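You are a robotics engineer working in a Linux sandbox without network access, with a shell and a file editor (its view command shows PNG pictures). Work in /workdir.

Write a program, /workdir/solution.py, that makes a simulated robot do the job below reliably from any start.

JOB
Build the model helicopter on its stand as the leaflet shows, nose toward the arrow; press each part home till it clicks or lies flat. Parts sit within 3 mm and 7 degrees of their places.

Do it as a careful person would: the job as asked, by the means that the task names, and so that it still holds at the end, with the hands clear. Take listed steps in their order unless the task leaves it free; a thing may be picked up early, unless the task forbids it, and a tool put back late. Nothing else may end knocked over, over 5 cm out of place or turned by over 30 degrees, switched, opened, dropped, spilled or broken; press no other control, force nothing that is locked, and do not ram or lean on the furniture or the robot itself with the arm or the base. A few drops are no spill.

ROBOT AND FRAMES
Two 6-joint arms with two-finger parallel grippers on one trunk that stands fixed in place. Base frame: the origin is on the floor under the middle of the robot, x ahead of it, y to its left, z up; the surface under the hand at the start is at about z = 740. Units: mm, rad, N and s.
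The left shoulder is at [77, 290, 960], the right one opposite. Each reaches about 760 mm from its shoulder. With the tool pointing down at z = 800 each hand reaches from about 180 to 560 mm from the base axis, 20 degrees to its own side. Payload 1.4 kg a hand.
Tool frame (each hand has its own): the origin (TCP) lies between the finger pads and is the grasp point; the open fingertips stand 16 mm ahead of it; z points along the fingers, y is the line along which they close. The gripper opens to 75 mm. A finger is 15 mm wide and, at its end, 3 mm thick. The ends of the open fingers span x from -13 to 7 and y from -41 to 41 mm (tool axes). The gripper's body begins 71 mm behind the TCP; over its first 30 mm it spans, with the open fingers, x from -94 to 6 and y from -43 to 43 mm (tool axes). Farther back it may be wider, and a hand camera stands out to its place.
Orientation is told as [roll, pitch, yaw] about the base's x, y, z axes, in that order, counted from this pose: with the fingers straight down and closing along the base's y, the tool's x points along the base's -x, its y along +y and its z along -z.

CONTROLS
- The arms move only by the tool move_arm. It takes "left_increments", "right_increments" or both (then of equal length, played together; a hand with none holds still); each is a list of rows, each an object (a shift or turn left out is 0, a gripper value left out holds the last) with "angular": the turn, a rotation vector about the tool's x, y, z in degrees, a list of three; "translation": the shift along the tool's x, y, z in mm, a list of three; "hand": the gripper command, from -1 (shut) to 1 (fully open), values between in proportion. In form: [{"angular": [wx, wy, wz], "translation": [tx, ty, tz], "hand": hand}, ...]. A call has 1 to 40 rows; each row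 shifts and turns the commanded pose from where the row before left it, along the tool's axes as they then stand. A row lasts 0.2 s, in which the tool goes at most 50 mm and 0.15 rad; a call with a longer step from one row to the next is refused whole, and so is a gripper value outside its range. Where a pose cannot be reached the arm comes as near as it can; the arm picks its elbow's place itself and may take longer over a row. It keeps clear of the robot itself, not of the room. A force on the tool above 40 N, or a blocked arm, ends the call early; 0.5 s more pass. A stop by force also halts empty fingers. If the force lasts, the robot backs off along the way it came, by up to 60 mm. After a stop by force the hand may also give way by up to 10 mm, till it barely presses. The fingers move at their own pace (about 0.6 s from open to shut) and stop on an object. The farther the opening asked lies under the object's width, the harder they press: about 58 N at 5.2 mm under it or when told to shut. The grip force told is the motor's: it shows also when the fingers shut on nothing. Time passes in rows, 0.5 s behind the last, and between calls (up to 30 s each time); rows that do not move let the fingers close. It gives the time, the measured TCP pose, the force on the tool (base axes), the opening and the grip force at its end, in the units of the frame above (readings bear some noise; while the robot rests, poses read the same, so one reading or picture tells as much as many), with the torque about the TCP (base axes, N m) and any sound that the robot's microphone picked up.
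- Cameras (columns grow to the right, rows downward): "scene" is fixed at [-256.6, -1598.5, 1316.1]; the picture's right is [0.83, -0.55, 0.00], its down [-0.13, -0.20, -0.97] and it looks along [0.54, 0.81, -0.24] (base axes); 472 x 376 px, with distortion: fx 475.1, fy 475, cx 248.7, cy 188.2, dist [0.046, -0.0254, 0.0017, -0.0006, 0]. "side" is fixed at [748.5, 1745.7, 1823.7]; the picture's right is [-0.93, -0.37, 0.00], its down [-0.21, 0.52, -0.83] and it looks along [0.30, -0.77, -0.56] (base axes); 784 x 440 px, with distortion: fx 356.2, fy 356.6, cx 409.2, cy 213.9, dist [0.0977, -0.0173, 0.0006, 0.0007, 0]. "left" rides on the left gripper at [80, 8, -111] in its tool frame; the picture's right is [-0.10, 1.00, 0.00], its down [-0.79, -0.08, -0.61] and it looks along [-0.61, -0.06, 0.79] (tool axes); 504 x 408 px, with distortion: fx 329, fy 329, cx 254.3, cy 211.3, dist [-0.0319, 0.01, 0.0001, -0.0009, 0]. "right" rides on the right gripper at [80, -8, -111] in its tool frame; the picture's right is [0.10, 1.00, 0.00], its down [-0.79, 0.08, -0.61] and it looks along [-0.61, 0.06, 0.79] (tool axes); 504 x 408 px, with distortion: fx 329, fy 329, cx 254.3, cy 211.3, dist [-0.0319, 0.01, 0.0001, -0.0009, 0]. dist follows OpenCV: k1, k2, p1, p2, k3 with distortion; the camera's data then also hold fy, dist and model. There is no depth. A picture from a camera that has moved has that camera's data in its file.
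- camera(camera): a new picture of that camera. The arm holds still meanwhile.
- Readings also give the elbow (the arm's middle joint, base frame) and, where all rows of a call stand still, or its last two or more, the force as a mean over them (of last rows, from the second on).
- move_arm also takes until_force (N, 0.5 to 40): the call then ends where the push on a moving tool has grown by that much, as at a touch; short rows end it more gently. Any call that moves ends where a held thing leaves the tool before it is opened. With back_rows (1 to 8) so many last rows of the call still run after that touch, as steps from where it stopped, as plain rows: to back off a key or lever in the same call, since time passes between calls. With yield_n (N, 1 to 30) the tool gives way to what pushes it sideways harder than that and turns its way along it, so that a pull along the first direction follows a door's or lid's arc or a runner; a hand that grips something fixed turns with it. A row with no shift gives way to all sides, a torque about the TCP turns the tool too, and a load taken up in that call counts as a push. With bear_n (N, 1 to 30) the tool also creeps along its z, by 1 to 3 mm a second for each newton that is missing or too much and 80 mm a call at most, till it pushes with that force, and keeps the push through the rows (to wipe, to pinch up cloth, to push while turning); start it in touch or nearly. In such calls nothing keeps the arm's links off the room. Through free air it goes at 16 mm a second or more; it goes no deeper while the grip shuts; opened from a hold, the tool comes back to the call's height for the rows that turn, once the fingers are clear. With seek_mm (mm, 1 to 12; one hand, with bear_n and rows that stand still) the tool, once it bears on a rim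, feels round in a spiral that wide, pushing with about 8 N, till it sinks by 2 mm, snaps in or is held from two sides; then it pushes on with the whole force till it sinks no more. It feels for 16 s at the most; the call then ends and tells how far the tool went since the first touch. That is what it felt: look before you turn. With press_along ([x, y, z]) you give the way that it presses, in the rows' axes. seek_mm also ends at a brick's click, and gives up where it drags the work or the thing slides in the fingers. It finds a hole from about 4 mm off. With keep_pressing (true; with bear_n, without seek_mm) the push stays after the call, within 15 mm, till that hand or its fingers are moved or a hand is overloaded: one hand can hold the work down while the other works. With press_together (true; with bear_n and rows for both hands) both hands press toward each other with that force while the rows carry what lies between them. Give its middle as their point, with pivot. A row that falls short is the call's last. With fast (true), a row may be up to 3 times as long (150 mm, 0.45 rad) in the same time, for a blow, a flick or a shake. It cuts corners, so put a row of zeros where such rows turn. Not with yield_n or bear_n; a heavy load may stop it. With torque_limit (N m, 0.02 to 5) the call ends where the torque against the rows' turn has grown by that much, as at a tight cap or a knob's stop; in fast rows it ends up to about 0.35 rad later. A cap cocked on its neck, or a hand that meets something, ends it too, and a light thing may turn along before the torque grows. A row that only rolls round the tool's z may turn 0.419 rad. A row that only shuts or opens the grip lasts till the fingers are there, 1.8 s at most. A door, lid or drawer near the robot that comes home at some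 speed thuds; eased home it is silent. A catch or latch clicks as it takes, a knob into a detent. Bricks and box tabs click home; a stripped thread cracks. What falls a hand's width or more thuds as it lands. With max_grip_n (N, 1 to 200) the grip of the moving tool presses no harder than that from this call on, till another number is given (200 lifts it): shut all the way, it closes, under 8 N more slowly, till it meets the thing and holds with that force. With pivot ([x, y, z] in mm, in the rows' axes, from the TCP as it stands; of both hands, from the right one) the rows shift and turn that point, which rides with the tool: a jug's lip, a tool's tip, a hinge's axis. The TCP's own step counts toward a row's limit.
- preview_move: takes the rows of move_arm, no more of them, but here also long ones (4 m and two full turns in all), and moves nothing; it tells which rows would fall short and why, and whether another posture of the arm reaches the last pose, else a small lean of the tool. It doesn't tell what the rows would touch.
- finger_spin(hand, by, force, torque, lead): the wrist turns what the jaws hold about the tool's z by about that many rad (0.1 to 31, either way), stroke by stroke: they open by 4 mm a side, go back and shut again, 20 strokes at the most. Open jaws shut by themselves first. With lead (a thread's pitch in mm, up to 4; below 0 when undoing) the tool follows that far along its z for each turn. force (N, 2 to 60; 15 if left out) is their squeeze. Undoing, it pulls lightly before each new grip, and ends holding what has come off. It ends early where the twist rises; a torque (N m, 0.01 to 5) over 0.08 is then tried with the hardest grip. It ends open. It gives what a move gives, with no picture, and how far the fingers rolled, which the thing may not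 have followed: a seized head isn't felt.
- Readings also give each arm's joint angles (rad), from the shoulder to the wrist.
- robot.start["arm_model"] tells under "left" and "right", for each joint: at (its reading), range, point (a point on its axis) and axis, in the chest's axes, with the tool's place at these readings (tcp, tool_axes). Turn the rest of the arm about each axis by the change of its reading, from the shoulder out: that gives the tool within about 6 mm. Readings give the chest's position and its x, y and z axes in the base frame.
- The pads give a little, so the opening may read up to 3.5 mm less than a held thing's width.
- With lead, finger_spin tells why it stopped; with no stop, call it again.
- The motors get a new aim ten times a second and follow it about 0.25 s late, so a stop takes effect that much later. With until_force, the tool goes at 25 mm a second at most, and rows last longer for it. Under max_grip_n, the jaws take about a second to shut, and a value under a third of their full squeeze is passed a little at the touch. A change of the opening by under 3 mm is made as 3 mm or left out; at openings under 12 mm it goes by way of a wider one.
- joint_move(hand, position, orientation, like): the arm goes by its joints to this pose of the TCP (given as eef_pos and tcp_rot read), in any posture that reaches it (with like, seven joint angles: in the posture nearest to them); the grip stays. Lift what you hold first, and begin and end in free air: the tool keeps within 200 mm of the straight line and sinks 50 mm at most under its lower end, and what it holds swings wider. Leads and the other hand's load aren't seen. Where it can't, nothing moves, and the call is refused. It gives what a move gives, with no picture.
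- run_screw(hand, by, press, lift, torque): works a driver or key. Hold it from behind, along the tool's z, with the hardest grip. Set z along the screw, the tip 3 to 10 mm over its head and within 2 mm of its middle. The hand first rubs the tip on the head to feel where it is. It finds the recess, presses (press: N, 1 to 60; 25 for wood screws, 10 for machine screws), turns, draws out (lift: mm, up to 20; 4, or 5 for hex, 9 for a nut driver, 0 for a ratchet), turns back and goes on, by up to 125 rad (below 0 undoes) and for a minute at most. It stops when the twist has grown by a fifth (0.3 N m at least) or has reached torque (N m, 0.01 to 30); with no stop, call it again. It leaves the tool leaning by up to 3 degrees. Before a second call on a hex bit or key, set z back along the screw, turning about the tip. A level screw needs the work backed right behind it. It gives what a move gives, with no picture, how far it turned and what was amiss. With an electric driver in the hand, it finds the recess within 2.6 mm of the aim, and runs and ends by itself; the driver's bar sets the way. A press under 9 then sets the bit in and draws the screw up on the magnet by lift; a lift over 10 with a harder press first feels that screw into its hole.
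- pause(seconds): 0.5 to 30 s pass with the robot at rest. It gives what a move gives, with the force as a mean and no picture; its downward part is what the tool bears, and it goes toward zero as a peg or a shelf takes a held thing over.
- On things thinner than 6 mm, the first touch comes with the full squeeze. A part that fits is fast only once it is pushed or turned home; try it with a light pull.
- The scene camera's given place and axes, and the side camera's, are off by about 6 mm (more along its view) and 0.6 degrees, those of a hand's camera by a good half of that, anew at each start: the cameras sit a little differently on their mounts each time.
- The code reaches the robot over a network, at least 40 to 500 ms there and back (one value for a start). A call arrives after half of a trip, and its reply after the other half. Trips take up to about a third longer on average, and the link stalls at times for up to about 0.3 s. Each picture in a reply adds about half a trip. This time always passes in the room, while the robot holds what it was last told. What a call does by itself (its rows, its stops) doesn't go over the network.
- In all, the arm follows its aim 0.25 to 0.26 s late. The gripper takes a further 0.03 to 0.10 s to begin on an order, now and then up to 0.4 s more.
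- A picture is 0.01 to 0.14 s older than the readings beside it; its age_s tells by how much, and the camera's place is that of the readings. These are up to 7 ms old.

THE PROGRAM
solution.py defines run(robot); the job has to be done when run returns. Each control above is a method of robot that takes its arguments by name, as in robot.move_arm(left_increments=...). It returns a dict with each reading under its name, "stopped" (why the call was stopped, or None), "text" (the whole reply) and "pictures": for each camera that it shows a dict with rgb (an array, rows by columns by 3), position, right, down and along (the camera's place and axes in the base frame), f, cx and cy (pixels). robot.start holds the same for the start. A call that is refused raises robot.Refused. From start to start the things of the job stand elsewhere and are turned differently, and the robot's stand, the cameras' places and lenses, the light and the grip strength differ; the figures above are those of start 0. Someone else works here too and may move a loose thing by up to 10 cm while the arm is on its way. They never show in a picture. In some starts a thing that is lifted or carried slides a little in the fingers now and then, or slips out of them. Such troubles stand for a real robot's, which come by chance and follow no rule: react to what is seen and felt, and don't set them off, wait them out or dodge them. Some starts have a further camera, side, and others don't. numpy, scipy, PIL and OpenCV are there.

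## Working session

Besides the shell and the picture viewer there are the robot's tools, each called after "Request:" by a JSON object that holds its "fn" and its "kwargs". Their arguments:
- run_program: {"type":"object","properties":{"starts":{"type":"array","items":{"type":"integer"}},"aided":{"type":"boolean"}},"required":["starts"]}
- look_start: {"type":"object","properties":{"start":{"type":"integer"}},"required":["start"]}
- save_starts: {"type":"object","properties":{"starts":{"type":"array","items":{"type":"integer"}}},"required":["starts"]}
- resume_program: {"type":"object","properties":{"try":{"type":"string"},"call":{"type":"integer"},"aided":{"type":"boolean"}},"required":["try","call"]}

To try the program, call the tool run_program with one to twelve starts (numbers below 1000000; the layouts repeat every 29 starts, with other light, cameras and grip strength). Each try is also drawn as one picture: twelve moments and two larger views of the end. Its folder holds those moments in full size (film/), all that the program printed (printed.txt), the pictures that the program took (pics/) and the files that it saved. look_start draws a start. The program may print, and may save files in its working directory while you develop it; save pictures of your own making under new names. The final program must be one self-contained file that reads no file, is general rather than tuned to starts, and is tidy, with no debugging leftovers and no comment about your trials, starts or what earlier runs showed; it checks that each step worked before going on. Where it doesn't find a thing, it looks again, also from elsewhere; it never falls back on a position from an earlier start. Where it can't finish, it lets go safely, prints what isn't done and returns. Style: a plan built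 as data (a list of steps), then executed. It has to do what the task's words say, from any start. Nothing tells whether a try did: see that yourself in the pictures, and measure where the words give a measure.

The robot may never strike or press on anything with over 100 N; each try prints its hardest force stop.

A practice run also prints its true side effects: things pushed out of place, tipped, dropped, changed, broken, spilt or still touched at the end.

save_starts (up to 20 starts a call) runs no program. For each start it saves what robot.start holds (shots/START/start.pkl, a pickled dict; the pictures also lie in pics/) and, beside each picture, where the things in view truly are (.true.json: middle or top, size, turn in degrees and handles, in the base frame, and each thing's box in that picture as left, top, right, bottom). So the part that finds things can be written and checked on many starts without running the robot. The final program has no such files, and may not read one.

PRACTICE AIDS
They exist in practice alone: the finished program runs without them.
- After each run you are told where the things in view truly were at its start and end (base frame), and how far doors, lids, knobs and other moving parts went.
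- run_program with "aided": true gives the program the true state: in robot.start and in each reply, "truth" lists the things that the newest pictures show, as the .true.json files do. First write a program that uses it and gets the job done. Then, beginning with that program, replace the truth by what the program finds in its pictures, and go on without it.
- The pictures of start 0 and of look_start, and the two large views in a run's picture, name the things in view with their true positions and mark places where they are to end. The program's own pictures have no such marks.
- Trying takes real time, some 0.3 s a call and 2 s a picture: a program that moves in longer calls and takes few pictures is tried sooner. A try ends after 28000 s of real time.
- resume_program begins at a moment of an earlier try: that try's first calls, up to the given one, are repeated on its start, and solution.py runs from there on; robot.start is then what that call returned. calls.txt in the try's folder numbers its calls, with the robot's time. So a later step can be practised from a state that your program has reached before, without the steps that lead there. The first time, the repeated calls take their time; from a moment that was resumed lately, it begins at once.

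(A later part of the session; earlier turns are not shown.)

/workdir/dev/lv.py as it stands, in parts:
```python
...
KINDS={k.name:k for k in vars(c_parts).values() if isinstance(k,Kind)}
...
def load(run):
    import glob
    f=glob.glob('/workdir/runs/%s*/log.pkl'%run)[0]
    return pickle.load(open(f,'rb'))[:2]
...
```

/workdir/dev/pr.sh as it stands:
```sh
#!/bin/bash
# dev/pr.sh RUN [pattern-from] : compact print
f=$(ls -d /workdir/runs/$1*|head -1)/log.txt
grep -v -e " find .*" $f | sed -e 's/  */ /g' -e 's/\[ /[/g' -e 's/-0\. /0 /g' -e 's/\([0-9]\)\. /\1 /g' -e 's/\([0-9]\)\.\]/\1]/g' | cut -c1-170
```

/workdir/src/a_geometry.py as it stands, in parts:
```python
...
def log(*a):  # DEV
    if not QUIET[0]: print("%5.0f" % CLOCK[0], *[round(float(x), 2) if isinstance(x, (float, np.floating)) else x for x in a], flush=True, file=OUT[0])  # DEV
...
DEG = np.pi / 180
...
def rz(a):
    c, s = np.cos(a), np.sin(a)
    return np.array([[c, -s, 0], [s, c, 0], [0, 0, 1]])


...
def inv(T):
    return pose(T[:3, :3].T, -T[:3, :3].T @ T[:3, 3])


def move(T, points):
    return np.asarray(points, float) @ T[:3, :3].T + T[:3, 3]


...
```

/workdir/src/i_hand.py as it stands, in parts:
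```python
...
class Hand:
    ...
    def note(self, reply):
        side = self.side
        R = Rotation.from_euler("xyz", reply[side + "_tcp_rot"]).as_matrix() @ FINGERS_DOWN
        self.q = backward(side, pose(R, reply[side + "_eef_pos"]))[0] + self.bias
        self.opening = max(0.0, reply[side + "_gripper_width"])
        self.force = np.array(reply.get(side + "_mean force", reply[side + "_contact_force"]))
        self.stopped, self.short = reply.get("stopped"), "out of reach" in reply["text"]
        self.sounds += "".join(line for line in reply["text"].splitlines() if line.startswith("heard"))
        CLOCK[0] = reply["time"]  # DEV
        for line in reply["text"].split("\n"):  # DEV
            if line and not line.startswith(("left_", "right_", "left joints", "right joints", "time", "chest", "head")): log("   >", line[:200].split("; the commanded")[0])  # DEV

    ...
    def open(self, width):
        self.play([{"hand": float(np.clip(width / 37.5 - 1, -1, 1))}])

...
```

```bash
cd /workdir && python dev/sm.py 022_start2 | cut -c1-330 | head -70
```

```text
##### 022_start2
141/61 landing gear l+0w29 l+0w29: q0.69
189/71 landing gear l+0w29: SLID(0.67 0.75 455 [0 1.5 -0.1 -0.5 0 -3.3]) |9 L6 s6 |8 L1 s3 SNAP P17 h0.8 R[-0.4 -0.1 -0.1 -0.2 0 1.1]
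244/103 frame l+0w32 l+0w32: q0.67
272/117 frame l+0w31: |2 SNAP P17 h-0.3 R[0.1 -0.6 0.1 0.2 0.1 -0.5]
303/133 motor l+45w18 l-45w18: q0.5
324/143 motor l-44w17: SLID(0.4 0.5 120 [0.1 -0.3 0 1.9 0 2.4]) |11 L14 SLID(0.23 0.42 109 [0.8 0.2 0.6 3.5 -0.3 4.2])
371/166 motor l-44w17: |11 L14 SLID(0.23 0.32 100 [0.2 0 0 6.5 -0.4 -0.3])
411/189 motor l-44w17: |12 L1 s5 P12 h3.9 |18 L3 s12 SLID(0.15 0.32 97 [0.3 0 0.1 3.4 0.2 5.8])
454/215 motor l-44w17: SLID(0.35 0.46 77 [-0.2 0 0 3.5 -0.3 -3])
455/217 motor l-44w17: L14 SLID(0.18 0.33 78 [0.1 0.6 0.6 3.4 -0.4 0.3]) L14 L14 |20 L14
602/295 motor l-45/t-2w17 l+0w18 l+0w18: {not there} {find motor 0.50 [381.5 275.5 740]}
624/307 motor l+0w18 l+0w18: q0.51
646/315 motor l+0w17: |10 L6 s2 P12 h2.1 R[0.9 -0.2 0 -1.2 0.2 0.6]
686/337 motor r-30w18 r+59w18: q0.75
712/345 motor r+59w17: |8 L1 SNAP P12 h0.2 R[-1.9 -0.3 0 -0.9 -4.6 0.2]
747/362 receiver r+25w21 r+25w21: {not there} {find receiver 0.63 0.62 0.34 0.28 0.57 0.17 0.18 0.22 0.32 0.10 [411.7 -324.1 740]}
775/376 receiver r+25w21 r+25w21: q0.66
790/384 receiver r+25w21: |6 L13 SNAP P12 h-0.3 R[-0.4 0.2 -0.1 -0.8 -0.2 0.8]
849/412 battery l+0w23 l+0w23: q0.88
877/422 battery l+0w23: |10 L6 s4 |4 L14 |7 L5 s4 |7 L5 s4
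1007/486 battery l+0w23 l+19w23 l+19w23: SLID(0.76 0.89 62 [0 2.9 0.1 -0.6 0 -3.2])
1025/496 battery l+19w23 l+19w23: q0.86
1042/505 battery l+20w23: SLID(0.72 0.85 68 [0.2 0.3 0.2 -1.8 -0.2 0.7]) |6 L14 |8 L6 s3 |6 L6 P32 h1.1 R[0.1 -0.2 -0.2 1.2 0.5 1.7]
1157/564 main shaft r+15/t14w5 r+4w5 r-45w13 r+59w13: q0.44
1192/578 main shaft r+3w5 r-45w13 r+59w13:
1209/588 main shaft r-45w13 r+59w13: q0.4
1227/597 main shaft r+60w12: SLID(0.46 0.75 195 [0.1 0.2 -0.1 -4.2 0 -1.6])
1236/600 main shaft r+60w12: |24 L14 |24 L14 |24 L11 s6 {> stops so far: 1} {> stopped in row 13 (right hand): the arm was blocked} {> stops so far: 1} P32 h1.7 {> stops so far: 1} {> stops so far: 1} {> stops so far: 1} {> stops so far: 1} SLID(0.27 0.68 197 [0.6 23.4 4.8 -3.7 0 -0.8])
1390/676 main shaft r+36w12: {> stops so far: 1} {> stops so far: 1} {> stops so far: 1} {> stops so far: 1} {> stops so far: 1} |27 {> stops so far: 1} |25 {> stops so far: 1} |24 {> stops so far: 1} L1 {> stops so far: 1} s3 {> stops so far: 1} s3 {> stops so far: 1} {> stops so far: 1} SNAP {> stops so far: 1} {> stops so far
1426/695 canopy l-35s-18w46 l-35w46: {> stops so far: 1} {> stops so far: 1} {not there} {find canopy 0.09 0.50 0.02 0.06 0.06 0.08 0.08 0.04 0.01 0.07 0.08 0.03 [595.4 509.5 740]}
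1445/698 canopy l+35s-33w46 l+35w46: {> stops so far: 1} {> stops so far: 1} {not there} {find canopy 0.49 0.06 0.05 0.07 0.08 0.08 0.12 0.03 0.05 0.09 0.10 [589.3 511.3 740]}
1458/701 canopy l-40s-18w46 l-40w46: {> stops so far: 1} {> stops so far: 1} {not there} {find canopy 0.08 0.05 0.10 0.03 0.08 0.04 0.08 0.04 0.06 0.06 [588.9 515.2 740]} {> stops so far: 1} {> stops so far: 1} {> stops so far: 1} {> stops so far: 1} {> stops so far: 1} {> stops so far: 1} {find canopy 0.72 0.16 0.71 0.14 0.05 0
1500/704 canopy l-35s-18w46 l-35w46: {> stops so far: 1} {> stops so far: 1} {> stops so far: 1} {> stops so far: 1} {> stops so far: 1} {> stops so far: 1} {> stops so far: 1} {> stops so far: 1} {> stops so far: 1} {> stops so far: 1} {> stops so far: 1} {not there} {find canopy 0.52 0.17 0.07 0.04 0.08 0.07 0.05 0.09 0.04 0.0
1528/729 canopy l+29s-18w46 l+29w46: {> stops so far: 1} {> stops so far: 1} {> stops so far: 1} {not there} {find canopy 0.39 0.07 0.06 0.04 0.01 0.03 0.06 0.03 0.04 0.04 0.02 [565.3 509.3 740]}
1542/733 canopy l-25w46 l-25w46: {> stops so far: 1} {> stops so far: 1} {> stops so far: 1} {> stops so far: 1} {> stops so far: 1} {> stops so far: 1} {> stops so far: 1} {> stops so far: 1} q0.58 {> stops so far: 1}
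1566/744 canopy l-25w46: {> stops so far: 1} {> stops so far: 1} {> stops so far: 1} {> stops so far: 1} {> stops so far: 1} {> stops so far: 1} |22 {> stops so far: 1} |18 {> stops so far: 1} |15 {> stops so far: 1} L1 {> stops so far: 1} s2 {> stops so far: 1} SNAP {> stops so far: 1} {> stops so far: 1} P12 h0.2 {> stops so f
1605/762 tail boom r+39/t34w5 r+55/t-55w5 r+29w15 r+29w15: {> stops so far: 1} {> stops so far: 1} {> stops so far: 1} {> stops so far: 1} {> stops so far: 1} {> stops so far: 1} {> stops so far: 1} {> stops so far: 1} q0.78 {> stops so far: 1}
1636/773 tail boom r+55/t-54w4 r+29w15 r+29w15: {> stops so far: 1} {> stops so far: 1} {> stops so far: 1} {> stops so far: 1} {> stops so far: 1} {> stops so far: 1} {> stops so far: 1} {> stops so far: 1}
1655/783 tail boom r+29w15 r+29w15: {> stops so far: 1} {> stops so far: 1} {> stops so far: 1} {> stops so far: 1} q0.78 {> stops so far: 1}
1670/790 tail boom r+30w15: {> stops so far: 1} {> stops so far: 1} {> stops so far: 1} {> stops so far: 1} {> stops so far: 1} {> stops so far: 1} |10 {> stops so far: 1} |9 {> stops so far: 1} L1 {> stops so far: 1} L1 {> stops so far: 1} L1 {> stops so far: 1} L1 {> stops so far: 1} L1 {> stops so far: 1} L1 {> stops so far: 
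1726/815 swashplate l+19w24 l+19w24: {> stops so far: 1} {> stops so far: 1} {> stops so far: 1} {> stops so far: 1} {> stops so far: 1} {> stops so far: 1} {> stops so far: 1} {> stops so far: 1} {> stops so far: 1} {> stops so far: 1} q0.83 {> stops so far: 1}
1758/828 swashplate l+19w23: {> stops so far: 1} {> stops so far: 1} {> stops so far: 1} {> stops so far: 1} |72 {> stops so far: 1} |69 {> stops so far: 1} |67 {> stops so far: 1} L1 {> stops so far: 1} s37 {> stops so far: 1} s12 {> stops so far: 1} s1 {> stops so far: 1} {> stops so far: 1} {> stops so far: 1} {> stops so far
1805/850 lower rotor l+45w17 l+45w17: {> stops so far: 1} {> stops so far: 1} {> stops so far: 1} {> stops so far: 1} {> stops so far: 1} q0.29 {> stops so far: 1}
1823/858 lower rotor l+45w16: {> stops so far: 1} SLID(0.2 0.3 247 [0.1 -7.2 -0.2 1 0 1.8])
1830/860 lower rotor l+52w16: {> stops so far: 1} SLID(0.35 0.54 240 [-1.7 -1.9 0 -1.5 0 -1.2]) {> stops so far: 1} {> stops so far: 1} {> stops so far: 1} |59 {> stops so far: 1} |56 {> stops so far: 1} L1 {> stops so far: 1} {> stopped in row 6 (left hand): the force on the tool changed by as much as was asked} s45 {> stops so
1882/881 spacer l-19w14 l-19w14: {> stops so far: 3} {> stops so far: 3} {> stops so far: 3} {> stops so far: 3} {> stops so far: 3} {> stops so far: 3} q0.52 {> stops so far: 3}
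1904/890 spacer l-19w13: {> stops so far: 3} {> stops so far: 3} {> stops so far: 3} {> stops so far: 3} |45 {> stops so far: 3} |43 {> stops so far: 3} |39 {> stops so far: 3} L1 {> stops so far: 3} s6 {> stops so far: 3} s5 {> stops so far: 3} {> stops so far: 3} SNAP, SNAP, SNAP {> stops so far: 3} {> stops so far: 3} P17 h0.
1939/908 upper rotor r+40w17 r+40w17: {> stops so far: 3} {> stops so far: 3} {> stops so far: 3} {> stops so far: 3} {> stops so far: 3} down [-1.2 -0.9 -7.1] None [-0.7 -0.1 0.7] {> stops so far: 3} {> stops so far: 3} {> stops so far: 3}
1965/918 upper rotor r+40w17 r+40w17: {> stops so far: 3} {> stops so far: 3} {> stops so far: 3} down [-0.6 -2 -6.2] None [1.4 0.1 0.6] {> stops so far: 3} {> stops so far: 3} {> stops so far: 3}
1976/926 upper rotor SW:r-35/t33 r+35w17 r+35w17: {> stops so far: 3} {> stops so far: 3} {> stops so far: 3} {> stops so far: 3} {> stops so far: 3} {> stops so far: 3} {swung [-2.5 0.1 2.6] None} {> stops so far: 3} {> stops so far: 3} {find upper rotor 0.31 0.56 0.21 0.11 0.10 0.10 [646 -141.2 740]}
2004/936 upper rotor r+35w17 r+35w17: {> stops so far: 3} {> stops so far: 3} {> stops so far: 3} {> stops so far: 3} {> stops so far: 3} {> stops so far: 3} {> stops so far: 3} q0.73 {> stops so far: 3}
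2024/946 upper rotor r+34w17: {> stops so far: 3} SLID(0.27 0.87 169 [0.7 -1.1 4.3 1 0.5 -0.8]) {> stops so far: 3} {> stops so far: 3} {> stops so far: 3} {> stops so far: 3} {> stops so far: 3} {> stops so far: 3} {> stops so far: 3} {> stops so far: 3} {find None None}
2056/962 upper rotor r+35w17: {> stops so far: 3} {> stops so far: 3} SLID(0.23 0.78 203 [1.4 0.2 3.9 0.9 0.6 -1]) {> stops so far: 3} {> stops so far: 3} {> stops so far: 3} {> stops so far: 3} {> stops so far: 3} {> stops so far: 3} {find None None}
2090/977 upper rotor r+35/t3w17: {> stops so far: 3} {> stops so far: 3} {> stops so far: 3} {> stops so far: 3} {> stops so far: 3} {> stops so far: 3} {> stops so far: 3} {> stops so far: 3} {find None None}
2124/992 upper rotor r+35w17: {> stops so far: 3} SLID(0.43 0.75 192 [1.7 2.7 2.9 -1 0.5 -0.4]) {> stops so far: 3} {> stops so far: 3} {> stops so far: 3} {> stops so far: 3} {> stops so far: 3} {> stops so far: 3} {> stops so far: 3} {find None None}
2158/1007 upper rotor r+32/t3w17: {> stops so far: 3} {> stops so far: 3} {> stops so far: 3} {> stops so far: 3} {> stops so far: 3} {> stops so far: 3} {> stops so far: 3} {> stops so far: 3} {find None None}
2192/1022 upper rotor r+32w17: {> stops so far: 3} {> stops so far: 3} {> stops so far: 3} {> stops so far: 3} {> stops so far: 3} {> stops so far: 3} {> stops so far: 3} {> stops so far: 3} {find None None}
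2225/1037 upper rotor r+32/t2w17: {> stops so far: 3} {> stops so far: 3} {> stops so far: 3} {> stops so far: 3} {> stops so far: 3} {> stops so far: 3} {> stops so far: 3} {> stops so far: 3} {find None None}
2259/1052 upper rotor r+32/t3w17: {> stops so far: 3} {> stops so far: 3} {> stops so far: 3} {> stops so far: 3} {> stops so far: 3} {> stops so far: 3} {> stops so far: 3} {find None None}
2292/1066 upper rotor r+32w17: {> stops so far: 3} {> stops so far: 3} {> stops so far: 3} {> stops so far: 3} {> stops so far: 3} {> stops so far: 3} {> stops so far: 3} {> stops so far: 3} {find None None}
2326/1081 upper rotor r+32w17: {> stops so far: 3} SLID(0.62 0.72 195 [1.3 3.4 2.4 -1.1 0.3 -0.2]) {> stops so far: 3} {> stops so far: 3} {> stops so far: 3} {> stops so far: 3} {> stops so far: 3} {> stops so far: 3} {find None None}
2359/1095 upper rotor r+29/t3w17: {> stops so far: 3} {> stops so far: 3} {> stops so far: 3} {> stops so far: 3} {> stops so far: 3} {> stops so far: 3} {> stops so far: 3} {> stops so far: 3} {find None None}
2393/1110 upper rotor r+29/t3w17: {> stops so far: 3} {> stops so far: 3} {> stops so far: 3} {> stops so far: 3} {> stops so far: 3} {> stops so far: 3} {> stops so far: 3} {> stops so far: 3} {find None None}
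2426/1125 upper rotor r+29w17: {> stops so far: 3} SLID(0.64 0.74 195 [0.8 2.8 2 -1.5 0.3 -0.7]) {> stops so far: 3} {> stops so far: 3} {> stops so far: 3} {> stops so far: 3} {> stops so far: 3} {> stops so far: 3} {> stops so far: 3} {find None None}
2460/1140 upper rotor r+26/t3w17: {> stops so far: 3} {> stops so far: 3} {> stops so far: 3} {> stops so far: 3} {> stops so far: 3} {> stops so far: 3} {> stops so far: 3} {> stops so far: 3} {find None None}
2495/1155 upper rotor r+26/t3w17: {> stops so far: 3} {> stops so far: 3} {> stops so far: 3} {> stops so far: 3} {> stops so far: 3} {> stops so far: 3} {> stops so far: 3} {> stops so far: 3} {find None None}
2529/1170 upper rotor r+24/t3w17: {> stops so far: 3} {> stops so far: 3} {> stops so far: 3} {> stops so far: 3} {> stops so far: 3} |26 {> stops so far: 3} |21 {> stops so far: 3} |18 {> stops so far: 3} s2 {> stops so far: 3} {> stops so far: 3} {> stops so far: 3} {> stops so far: 3} {> stops so far: 3} {> stops so far: 3} {
2574/1190 flybar r+19w15 r+19w15: {> stops so far: 3} {> stops so far: 3} {> stops so far: 3} {> stops so far: 3} {> stops so far: 3} {> stops so far: 3} {> stops so far: 3} q0.67 {> stops so far: 3}
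2594/1200 flybar r+19w14: {> stops so far: 3} {> stops so far: 3} {> stops so far: 3} {> stops so far: 3} {> stops so far: 3} {> stops so far: 3} {> stops so far: 3} {find None None}
```

```bash
cd /workdir && sed -i 's/"time", "chest", "head"))/"time", "chest", "head", "stops so far"))/' src/i_hand.py && sed -i '/stops so far/d' runs/022_*/log.txt && cat > dev/tr.py <<'E'
"""python dev/tr.py RUN [kind]: held part relative to the stand, seen vs. truth"""
import sys
sys.path.insert(0,'/workdir/dev')
from lv import *
NAME={'stand':'building stand','battery':'flight battery','spacer':'rotor spacer','frame':'helicopter frame'}
S,E=load(sys.argv[1])
for n,s in enumerate(S):
    ev=[e for e in E if e[1]==n];h=[e for e in ev if e[0]=='held'];m=[e for e in ev if e[0]=='model']
    if not h or not s.get('truth') or (len(sys.argv)>2 and sys.argv[2] not in h[0][2]): continue
    k=KINDS[h[0][2]];tt=[t for t in s['truth'] if t['name']==NAME.get(k.name,k.name)];st=[t for t in s['truth'] if t['name']=='building stand']
    if not tt: continue
    t=max(tt,key=lambda t:t['centre'][2]);out='%3d %5.0f %-8s q%.2f tilt true %s'%(n,s['time'],k.name[:8],h[0][3][0][1],t.get('tilt'))
    if m and st:
        R=inv(m[0][3][0][0])@h[0][3][0][0];c=move(R,k.shape.middle)
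        d=rz(-st[0]['yaw']*DEG)@(np.array(t['centre'])-np.r_[st[0]['centre'][:2],740])
        out+=' seen %.1f  centre err %s yaw err %.1f  model q%.2f n%d'%(np.arccos(R[2,2])/DEG,c-d,(np.arctan2(R[1,0],R[0,0])/DEG-t['yaw']+st[0]['yaw']+90)%180-90,m[0][3][0][1],m[0][3][0][2])
    print(out)
E
python - <<'E'
import pickle
S=pickle.load(open('/workdir/runs/022_start0/log.pkl','rb'))[0];print(S[30]['truth'][:2])
E
python dev/tr.py 022_start0; python dev/tr.py 022_start2 | head -50
```

```text
[{'name': 'building stand', 'centre': [475.0, -10.0, 749.0], 'size': [180.0, 104.0, 19.0], 'yaw': -90.0, 'tilt': 0, 'foot_top_z': [740.0, 759.0]}, {'name': 'flight battery', 'centre': [559.0, 420.0, 749.0], 'size': [46.0, 24.0, 18.0], 'yaw': -98.0, 'tilt': 0, 'foot_top_z': [740.0, 758.0]}]
 26   181 landing  q0.78 tilt true 0 seen 0.0  centre err [-0.6  0.4  0.3] yaw err 0.3  model q0.81 n300
 27   195 landing  q0.79 tilt true 0 seen 0.2  centre err [-0.6  0.4  0.6] yaw err 0.1  model q0.81 n333
 31   240 frame    q0.75 tilt true 0 seen 0.1  centre err [-0.7  0.4  0.7] yaw err 0.3  model q0.75 n543
 35   286 motor    q0.87 tilt true 1 seen 0.8  centre err [-0.3  0.1 -0.6] yaw err -0.4  model q0.80 n1199
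 39   339 motor    q0.78 tilt true 1 seen 0.5  centre err [ 0.7 -0.3  0.9] yaw err -0.5  model q0.76 n1195
 45   423 receiver q0.85 tilt true 0 seen 0.0  centre err [ 1.  -0.9  0.4] yaw err -0.4  model q0.73 n1168
 49   483 battery  q0.97 tilt true 0 seen 1.0  centre err [0.  0.2 0.2] yaw err -0.2  model q0.76 n645
 53   549 main sha q0.64 tilt true 0 seen 0.3  centre err [-0.4 -0.2 -0.6] yaw err -15.4  model q0.79 n388
 57   607 canopy   q0.82 tilt true 1 seen 0.5  centre err [-1.   0.4  1.5] yaw err -0.2  model q0.81 n224
 58   638 canopy   q0.80 tilt true 1 seen 0.7  centre err [-1.   0.6  1.4] yaw err 0.3  model q0.80 n233
 62   699 tail boo q0.72 tilt true 0
 66   734 tail boo q0.79 tilt true 1
 67   745 tail boo q0.63 tilt true 5
 71   774 tail boo q0.80 tilt true 1
 72   776 tail boo q0.84 tilt true 3 seen 0.6  centre err [ 3.8 -0.9  6.5] yaw err 0.2  model q0.71 n781
 73   817 tail boo q0.81 tilt true 3 seen 1.0  centre err [ 4.1 -1.   6.6] yaw err -0.4  model q0.72 n678
 74   858 tail boo q0.85 tilt true 4 seen 0.7  centre err [ 4.2 -0.3  6.4] yaw err -0.3  model q0.71 n758
 75   899 tail boo q0.82 tilt true 3 seen 1.2  centre err [ 3.6 -0.7  6.2] yaw err -0.0  model q0.72 n681
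 76   938 tail boo q0.64 tilt true 3
 80   979 tail boo q0.83 tilt true 1
 81   981 tail boo q0.71 tilt true 7 seen 0.4  centre err [-2.2 -0.6 -4.4] yaw err -0.3  model q0.81 n804
 82  1020 tail boo q0.81 tilt true 8
 83  1030 tail boo q0.61 tilt true 11
 87  1063 tail boo q0.77 tilt true 0
 88  1064 tail boo q0.70 tilt true 7 seen 0.7  centre err [-1.   0.1 -5.1] yaw err -0.2  model q0.80 n814
 89  1088 tail boo q0.70 tilt true 7 seen 0.1  centre err [-1.3 -0.2 -5.3] yaw err 0.3  model q0.79 n812
 90  1122 tail boo q0.82 tilt true 3
 91  1131 tail boo q0.76 tilt true 10
 92  1135 tail boo q0.69 tilt true 3
 96  1162 tail boo q0.70 tilt true 0 seen 0.1  centre err [ 0.7 -0.2 -0.8] yaw err 0.3  model q0.79 n918
100  1212 swashpla q0.85 tilt true 0 seen 0.4  centre err [ 0.3 -0.4 -0.3] yaw err 66.5  model q0.75 n1587
104  1293 lower ro q0.23 tilt true 3 seen 1.4  centre err [ 0.2 -0.1 -0.2] yaw err -15.6  model q0.61 n427
108  1359 spacer   q0.67 tilt true 0 seen 0.2  centre err [-1.2 -0.1  1.5] yaw err -86.4  model q0.56 n895
112  1429 upper ro q0.14 tilt true 1 seen 1.2  centre err [ 0.9 -1.   0.7] yaw err 7.7  model q0.48 n791
116  1499 flybar   q0.73 tilt true 1 seen 0.3  centre err [-2.3 -0.1 -0. ] yaw err -0.1  model q0.28 n727
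123  1530 flybar   q0.74 tilt true 1 seen 0.4  centre err [-0.3 -0.6 -0.3] yaw err 1.5  model q0.54 n754
 26   194 landing  q0.75 tilt true 2 seen 1.5  centre err [-0.9  0.2  0.1] yaw err -0.3  model q0.63 n366
 27   218 landing  q0.74 tilt true 1 seen 0.8  centre err [-0.   0.1  0.4] yaw err -0.2  model q0.62 n440
 31   282 frame    q0.62 tilt true 0 seen 0.4  centre err [ 0.3 -0.4 -0.5] yaw err -0.3  model q0.64 n565
 35   332 motor    q0.50 tilt true 7 seen 1.4  centre err [-6.9 -0.8  1.2] yaw err -0.1  model q0.69 n1155
 36   371 motor    q0.42 tilt true 5
 37   372 motor    q0.43 tilt true 5 seen 0.8  centre err [-11.8  -1.8   1. ] yaw err -0.1  model q0.70 n1203
 38   411 motor    q0.32 tilt true 4
 39   413 motor    q0.52 tilt true 2 seen 1.1  centre err [-16.4  -2.   -4.7] yaw err -1.1  model q0.70 n1188
 40   434 motor    q0.36 tilt true 6 seen 0.6  centre err [-14.9  -1.6  -4.8] yaw err -1.9  model q0.69 n1232
 41   454 motor    q0.32 tilt true 8
 42   455 motor    q0.46 tilt true 8
 43   457 motor    q0.47 tilt true 7 seen 0.2  centre err [-22.7  -1.4  -7.3] yaw err -1.0  model q0.71 n1077
 44   493 motor    q0.33 tilt true 7 seen 0.4  centre err [-24.8  -1.6  -9.7] yaw err -1.1  model q0.70 n1051
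 45   526 motor    q0.38 tilt true 8 seen 0.6  centre err [-24.2  -2.1 -10.1] yaw err -1.8  model q0.71 n1084
 46   562 motor    q0.43 tilt true 7 seen 0.7  centre err [-25.5  -2.3  -9.6] yaw err -1.5  model q0.71 n1050
 47   612 motor    q0.03 tilt true 4
 51   653 motor    q0.56 tilt true 0 seen 1.1  centre err [0.2 0.4 0.7] yaw err -57.8  model q0.59 n1498
 55   724 motor    q0.70 tilt true 0 seen 0.5  centre err [0.9 1.6 0.5] yaw err -1.1  model q0.64 n1356
 62   798 receiver q0.66 tilt true 1 seen 0.5  centre err [ 0.1 -0.8  0.5] yaw err -0.2  model q0.72 n795
 66   887 battery  q0.88 tilt true 3 seen 0.4  centre err [-0.8  0.4  1.8] yaw err 0.1  model q0.62 n669
 67   912 battery  q0.90 tilt true 4 seen 1.0  centre err [-0.9 -0.3  2.2] yaw err -0.1  model q0.62 n654
 68   956 battery  q0.89 tilt true 3 seen 0.2  centre err [-1.   0.1  1.7] yaw err -0.0  model q0.61 n688
 69   980 battery  q0.89 tilt true 3 seen 0.5  centre err [-0.5  0.2  2. ] yaw err 0.1  model q0.63 n639
 70  1014 battery  q0.89 tilt true 3
 74  1049 battery  q0.85 tilt true 2 seen 0.3  centre err [ 2.  -0.7  1. ] yaw err 0.5  model q0.59 n790
 75  1090 battery  q0.91 tilt true 2 seen 0.3  centre err [1.8 0.2 1.6] yaw err 0.0  model q0.59 n806
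 76  1116 battery  q0.91 tilt true 2 seen 0.2  centre err [ 1.8 -0.7  1.6] yaw err 0.1  model q0.58 n808
 80  1199 main sha q0.10 tilt true 87
 84  1236 main sha q0.75 tilt true 0
 85  1238 main sha q0.74 tilt true 1 seen 0.6  centre err [-2.9 -2.8  0.3] yaw err 13.2  model q0.62 n584
 86  1281 main sha q0.74 tilt true 1 seen 0.4  centre err [-3.6 -3.5  0.1] yaw err 14.5  model q0.62 n479
 87  1325 main sha q0.72 tilt true 3 seen 2.2  centre err [-3.3 -3.6 -0.2] yaw err 14.6  model q0.61 n541
 88  1390 main sha q0.68 tilt true 23
 89  1396 main sha q0.68 tilt true 0 seen 0.3  centre err [ 0.5 -0.1 -0. ] yaw err 19.2  model q0.65 n814
105  1582 canopy   q0.74 tilt true 1 seen 0.5  centre err [ 0.1 -1.  -0.3] yaw err 0.4  model q0.57 n963
109  1645 tail boo q0.77 tilt true 1
113  1682 tail boo q0.63 tilt true 1 seen 0.9  centre err [-2.   0.4  1.1] yaw err -0.0  model q0.56 n427
117  1765 swashpla q0.87 tilt true 0 seen 0.4  centre err [-0.8  0.5  0.5] yaw err -85.3  model q0.64 n943
121  1830 lower ro q0.30 tilt true 0
122  1833 lower ro q0.54 tilt true 7 seen 2.4  centre err [-0.8  3.3 -0.9] yaw err -22.8  model q0.67 n164
126  1910 spacer   q0.82 tilt true 0 seen 0.1  centre err [ 0.5  1.  -0.2] yaw err -3.0  model q0.47 n1197
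136  2030 upper ro q0.87 tilt true 0 seen 2.2  centre err [-2.2  0.5  1.6] yaw err -4.6  model q0.28 n809
143  2066 upper ro q0.78 tilt true 2 seen 1.4  centre err [-1.2 -0.1  0.9] yaw err -3.9  model q0.32 n852
150  2100 upper ro q0.77 tilt true 3 seen 1.0  centre err [-1.2  0.2  0.9] yaw err -4.1  model q0.30 n851
157  2133 upper ro q0.75 tilt true 3 seen 3.2  centre err [ 0.3 -0.2  0.4] yaw err -3.8  model q0.34 n950
164  2167 upper ro q0.72 tilt true 3 seen 0.6  centre err [-0.4 -0.1  0.1] yaw err -4.6  model q0.33 n897
171  2200 upper ro q0.74 tilt true 2 seen 0.6  centre err [0.3 0.  0.3] yaw err -4.2  model q0.35 n952
178  2235 upper ro q0.75 tilt true 3 seen 0.2  centre err [-0.2 -0.   0.7] yaw err -4.5  model q0.32 n895
185  2268 upper ro q0.72 tilt true 3 seen 0.1  centre err [-0.6  0.5  0.8] yaw err -4.2  model q0.34 n964
192  2301 upper ro q0.65 tilt true 4 seen 0.2  centre err [-0.6 -0.1  0.8] yaw err -5.6  model q0.35 n966Exception ignored on flushing sys.stdout:
BrokenPipeError: [Errno 32] Broken pipe
```

```bash
cd /workdir && OMP_NUM_THREADS=1 python dev/lv.py 022_start0 65 66 79 80 103 104 111 112 116 bright && cp v/a.png v/b.png && OMP_NUM_THREADS=1 python dev/lv.py 022_start2 34 35 37 65 66 83 84 85 136 z=2 bright
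```

```text
(no output)
```

View /workdir/v/b.png

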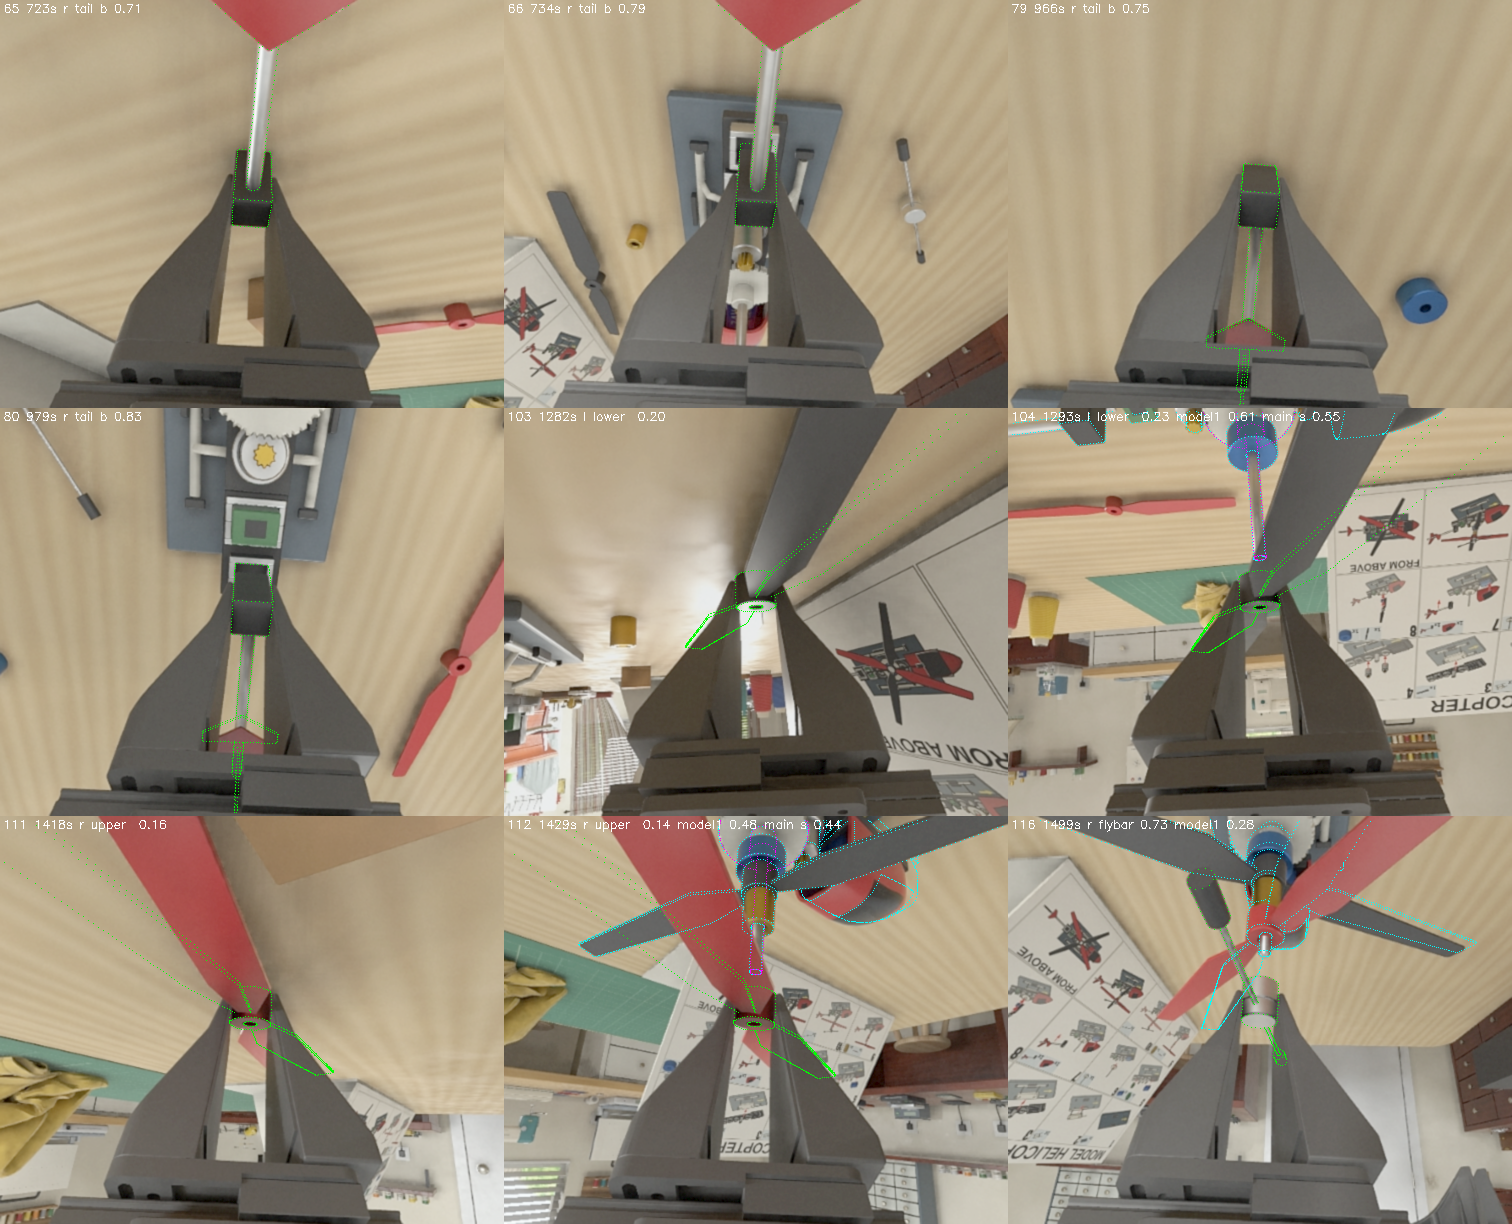

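View /workdir/v/a.png

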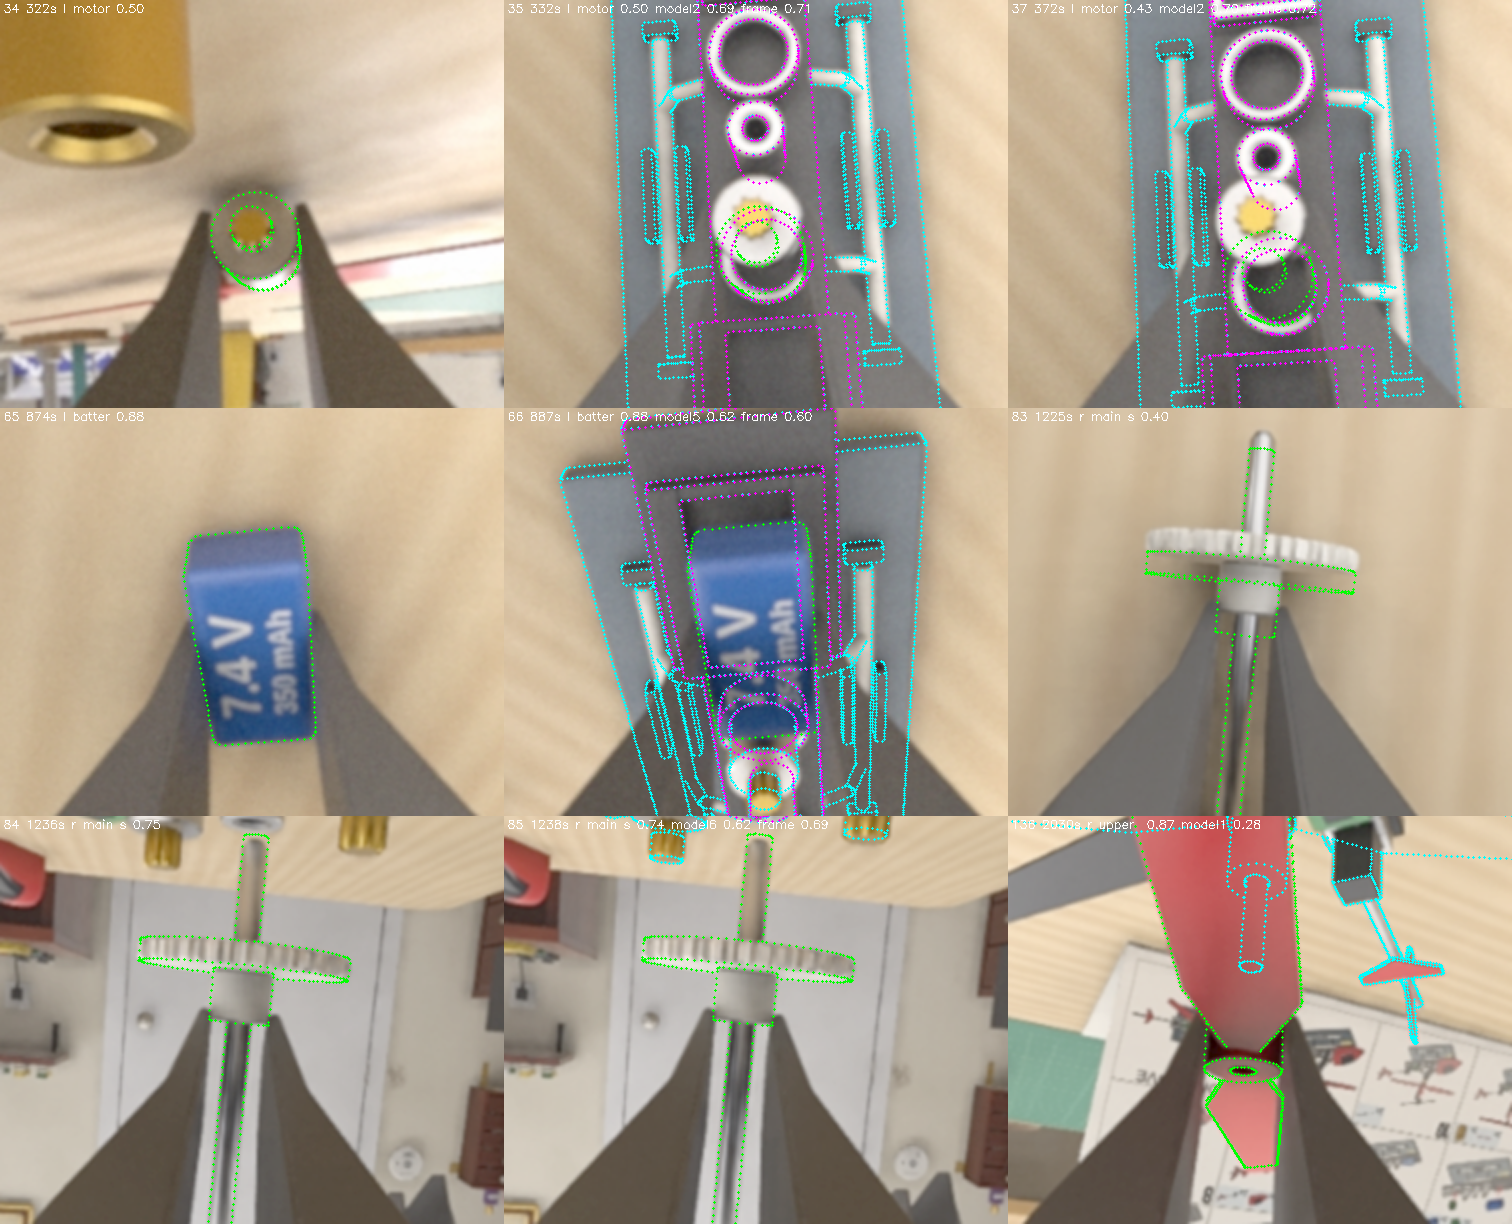

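```bash
cd /workdir && dev/pr.sh 022_start2 | awk '$1>=1765 && $1<=1940' | grep -v "CHECK\|held q\|locate" | cut -c1-130; python dev/tr.py 022_start3 canopy; python dev/tr.py 022_start3 motor; python dev/tr.py 022_start1
```

```text
 1765 model [0.1 -0.2 0.1 0.7 0.8 -0.1] q 0.64 943
 1769 land [0.2 -0.3 0.2] [1.2 -0.6 71.6] h 71.66 F [1 -0.2 0.4]
 1771 land [0.3 -0.7 0.2] [1.9 -0.9 68.6] h 68.76 F [-0.1 -0.1 0.6]
 1772 land [0.3 -0.8 0.2] [2.3 -1 66.9] h 67.46 F [-0.1 -0.2 2.1]
 1774 leg [0 -0.3 0 ] [-1.1 0.2 63.4] h 63.36 F [1.2 -1.2 0 ] [-2.3 1 ] drag 0.8 push 2.3
 1778 slide [0 -0.3 0.1] [0.6 -0.7 37.3] h 37.43 F [-0.4 0.1 0.5]
 1781 slide [0 -0.3 0.1] [0.7 -0.9 11.5] h 11.64 F [-0.2 0.2 0.8]
 1783 slide [0 -0.3 0.1] [0.7 -1.2 1.3] h 1.48 F [-0.2 -0.1 0.8]
 1785 press 6 [-0.1 -0.2 0.1] [0.1 -0.5 0.4] h 2.05 F [-0.8 0.4 6.5]
 1788 press 12 [0.1 -0.3 0.1] [-0.4 0.3 0 ] h 3.19 F [-0.4 0 12.8]
 1790 press 17 [0 -0.2 0.2] [-0.7 0.3 -0.3] h 3.98 F [-1 1.1 17 ]
 1792 press 22 [0 -0.2 0.3] [-0.5 0.5 -0.7] h 4.86 F [-1.3 0.4 22.1]
 1794 press 27 [-0.5 0.6 0.5] [-3.1 2 -7.3] h -1.4 F [-1 0.8 23.8]
 1796 press 32 [-0.8 1.2 0.5] [-5.9 3.7 -12.4] h -4.89 F [-1.5 1.2 30.2]
 1800 relaxed [-0.1 -0.7 0.5] [0.3 -1.3 -5.8] h -5.79 F [-0.1 0 0.2]
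 1805 model [0 -0.2 0 -0.2 0.1 0 ] q 0.64 1876
 1805 RESULT swashplate [0.2 0 0 0.1 -1.1 -0.8]
 1805 == lower rotor l+45w17 l+45w17
 1818 down [-1 -0.6 -3.4] None [-1.6 0.4 0.6]
 1821 shut [-0.7 0.4 -0.5] width 16.8 17.6 [-0.5 0.3 0.3]
 1821 grip [0 -0.1 -0.2 0.3 0.2 -0.3] q 0.29 247
 1823 == lower rotor l+45w16
 1830 slid
 1830 == lower rotor l+52w16
 1833 slid
 1833 model [0 -0.1 0.3 0.8 -0.3 0.2] q 0.67 164
 1839 land [-0.1 0.1 0.1] [0.4 0.1 58.4] h 58.53 F [-0.2 0 0.4]
 1840 land [0.2 -0.3 0 ] [2.3 -1.7 55.8] h 56.25 F [0.2 0.2 1.9]
 1843 leg [-0.8 0.7 0 ] [-3.9 2.5 51.3] h 51.68 F [1.6 -1.2 1.5] [-2 1.5] drag 0.8 push 2.3
 1845 > stopped in row 6 (left hand): the force on the tool changed by as much as was asked
 1845 slide [-0.5 -0.2 0 ] [-3.2 -0.1 44.6] h 44.82 F [0.2 0.4 0.7]
 1846 > stopped in row 5 (left hand): the force on the tool changed by as much as was asked
 1846 slide [-0.5 0 -0.1] [-3.4 -0.2 43.9] h 43.87 F [0.4 0 -0.5]
 1850 press 6 [-0.3 0.5 0.1] [-3.2 1.8 41.1] h 42.43 F [0.5 -0.5 5.5]
 1854 press 12 [-3.4 4.4 0.7] [-15.4 12.5 14.7] h 15.39 F [5.2 -3.1 2.7]
 1860 press 17 [-4.8 6.6 1.3] [-22.5 19.9 -0.2] h 2.57 F [8.2 -5.4 10.9]
 1864 > stopped in row 17 (left hand): the arm was blocked
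 1864 press 22 [-1.5 1.6 1.5] [-3.9 4.6 9 ] h 9.0 F [3.6 -4.2 -1.4]
 1875 press 27 [-4.6 5.9 2.7] [-21.4 22.9 -6.6] h -1.19 F [7.1 -5.6 21.8]
 1877 > heard: pop, pop, pop
 1877 > stopped in row 4 (left hand): the arm was blocked
 1877 press 32 [-0.9 -0.4 2 ] [-2.8 3.9 12.8] h 14.74 F [-3.9 1.2 7.6]
 1878 relaxed [-2.6 2 2.2] [-11.1 10.2 6.7] h 6.86 F [0.4 -0.6 0.6]
 1882 model [-0.2 -0.2 -0.4 1.6 -0.6 2.4] q 0.4 1779
 1882 RESULT lower rotor [2.5 -0.5 -3 0.3 0.3 -1.6]
 1882 == spacer l-19w14 l-19w14
 1899 down [-1.1 0.3 -1.4] None [-3.6 1.2 0.8]
 1902 shut [0.1 -0.1 -0.4] width 13.9 14.8 [0.3 0 0.3]
 1902 grip [0.1 0 0 0.6 0.1 -0.2] q 0.52 40
 1904 == spacer l-19w13
 1910 model [-0.2 0.1 0 -0.7 0.9 0.2] q 0.47 1197
 1915 land [-0.5 0.1 0.2] [0.1 -0.4 45.4] h 45.48 F [0.2 -0.2 0.2]
 1916 land [-0.7 0.1 0.3] [0.9 -0.2 42.8] h 42.96 F [-0.1 0.3 0.6]
 1918 land [-0.7 0.1 0.3] [0.8 -0.6 39.1] h 39.21 F [-0.6 0.7 0.3]
 1920 leg [0.8 -0.9 0.2] [-5.7 4.6 32 ] h 32.14 F [1.9 -0.7 0.5] [-2.1 1.4] drag 0.8 push 2.3
 1923 slide [-0.7 -0.1 0.1] [-0.2 -0.1 6.1] h 6.2 F [-0.2 0.3 0.3]
 1925 slide [-0.8 0 0.2] [-0.1 -0.8 4.1] h 4.55 F [-0.3 0.4 1.9]
 1927 press 6 [-0.8 0.1 0.4] [0.5 -0.8 3.1] h 4.49 F [-1.1 0.8 5.4]
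 1930 press 12 [-0.9 -0.1 0.4] [1.2 -0.5 2 ] h 5.01 F [-1.4 1 12.2]
 1932 > heard: snap, snap, snap
 1932 press 17 [-0.3 -0.5 0.6] [0.3 1.3 -1.4] h 2.63 F [-1.4 1.4 16.3]
 1934 relaxed [-0.8 0.3 0.9] [-0.5 -0.4 0.8] h 0.84 F [1 0.1 -0.4]
 1939 model [-0.1 0.1 0.3 -0.6 1.1 0.2] q 0.53 1640
 1939 RESULT spacer [0.3 0.9 0 0.1 0.4 0.3]
 1939 == upper rotor r+40w17 r+40w17
 68   830 canopy   q0.74 tilt true 1 seen 0.8  centre err [ 1.5 -0.8  1.4] yaw err 0.1  model q0.63 n536
 69   862 canopy   q0.47 tilt true 5 seen 0.5  centre err [1.3 0.4 0. ] yaw err 0.4  model q0.60 n543
 70   895 canopy   q0.62 tilt true 2
 71   896 canopy   q0.70 tilt true 3 seen 0.8  centre err [ 3.2 -0.9  2.4] yaw err 0.1  model q0.60 n520
 72   929 canopy   q0.73 tilt true 1 seen 0.8  centre err [1.8 0.9 2.6] yaw err -0.3  model q0.58 n539
 73   961 canopy   q0.72 tilt true 1 seen 0.8  centre err [1.3 0.6 2.1] yaw err -0.0  model q0.63 n541
 74   994 canopy   q0.69 tilt true 0 seen 1.0  centre err [ 2.1 -0.7  1.8] yaw err 0.6  model q0.62 n545
 34   307 motor    q0.75 tilt true 0 seen 0.7  centre err [ 0.4 -0.7  0.3] yaw err 0.7  model q0.56 n481
 39   372 motor    q0.74 tilt true 1 seen 1.9  centre err [ 1.8 -0.2  4.1] yaw err -14.8  model q0.72 n1230
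 40   385 motor    q0.85 tilt true 2 seen 0.7  centre err [ 1.  -0.5  2.8] yaw err -14.2  model q0.70 n1253
 41   424 motor    q0.88 tilt true 2 seen 0.7  centre err [0.7 0.3 2. ] yaw err -15.1  model q0.70 n1225
 42   446 motor    q0.86 tilt true 3 seen 1.0  centre err [ 1.5 -0.3  1.5] yaw err -15.1  model q0.72 n1210
 43   486 motor    q0.75 tilt true 0
 47   521 motor    q0.61 tilt true 0 seen 0.3  centre err [-0.1  0.8  0.5] yaw err 14.8  model q0.69 n1634
 26   176 flybar   q0.88 tilt true 1
 30   207 landing  q0.78 tilt true 0 seen 0.5  centre err [ 0.4 -0.5  0.3] yaw err 0.2  model q0.79 n270
 34   258 frame    q0.79 tilt true 1 seen 0.4  centre err [-0.1  0.5  0.1] yaw err 0.3  model q0.80 n666
 38   312 motor    q0.79 tilt true 1 seen 0.4  centre err [-1.3  0.3  1.8] yaw err -13.5  model q0.77 n1202
 39   333 motor    q0.77 tilt true 1 seen 0.7  centre err [-0.8 -0.6  1.7] yaw err -13.8  model q0.79 n1213
 43   385 motor    q0.81 tilt true 0
 49   461 motor    q0.68 tilt true 1 seen 0.7  centre err [0.9 1.2 0.2] yaw err -11.5  model q0.73 n1358
 53   509 receiver q0.77 tilt true 0 seen 0.1  centre err [-0.3 -0.4 -0.1] yaw err 0.0  model q0.55 n631
 57   565 battery  q0.85 tilt true 1 seen 1.1  centre err [-0.1 -0.  -0.3] yaw err -0.1  model q0.66 n736
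 63   677 main sha q0.51 tilt true 1 seen 0.1  centre err [-0.2 -0.1  1.9] yaw err -14.9  model q0.89 n303
 67   735 canopy   q0.77 tilt true 0
 71   779 canopy   q0.79 tilt true 1 seen 0.7  centre err [-0.9  0.1  0.6] yaw err 0.3  model q0.75 n251
 75   838 tail boo q0.80 tilt true 0
 79   872 tail boo q0.78 tilt true 1
 80   879 tail boo q0.71 tilt true 6
 84   916 tail boo q0.77 tilt true 0 seen 0.4  centre err [0.4 0.6 0.1] yaw err -0.5  model q0.87 n816
 88   973 swashpla q0.96 tilt true 0 seen 0.7  centre err [ 0.3  0.3 -0.6] yaw err -7.9  model q0.75 n765
 92  1052 lower ro q0.81 tilt true 0
 93  1054 lower ro q0.84 tilt true 2 seen 0.6  centre err [0.2 5.3 1.8] yaw err -2.8  model q0.81 n280
 94  1092 lower ro q0.84 tilt true 2 seen 0.1  centre err [1.  4.9 2.2] yaw err -2.8  model q0.79 n253
 98  1167 spacer   q0.69 tilt true 1 seen 0.5  centre err [-0.8  0.9  0.1] yaw err 25.3  model q0.80 n909
102  1233 upper ro q0.22 tilt true 3 seen 0.9  centre err [-0.2  0.4  0.2] yaw err 17.2  model q0.65 n772
106  1298 flybar   q0.79 tilt true 0 seen 0.3  centre err [-0.1  0.  -0.4] yaw err 0.1  model q0.65 n1189
```

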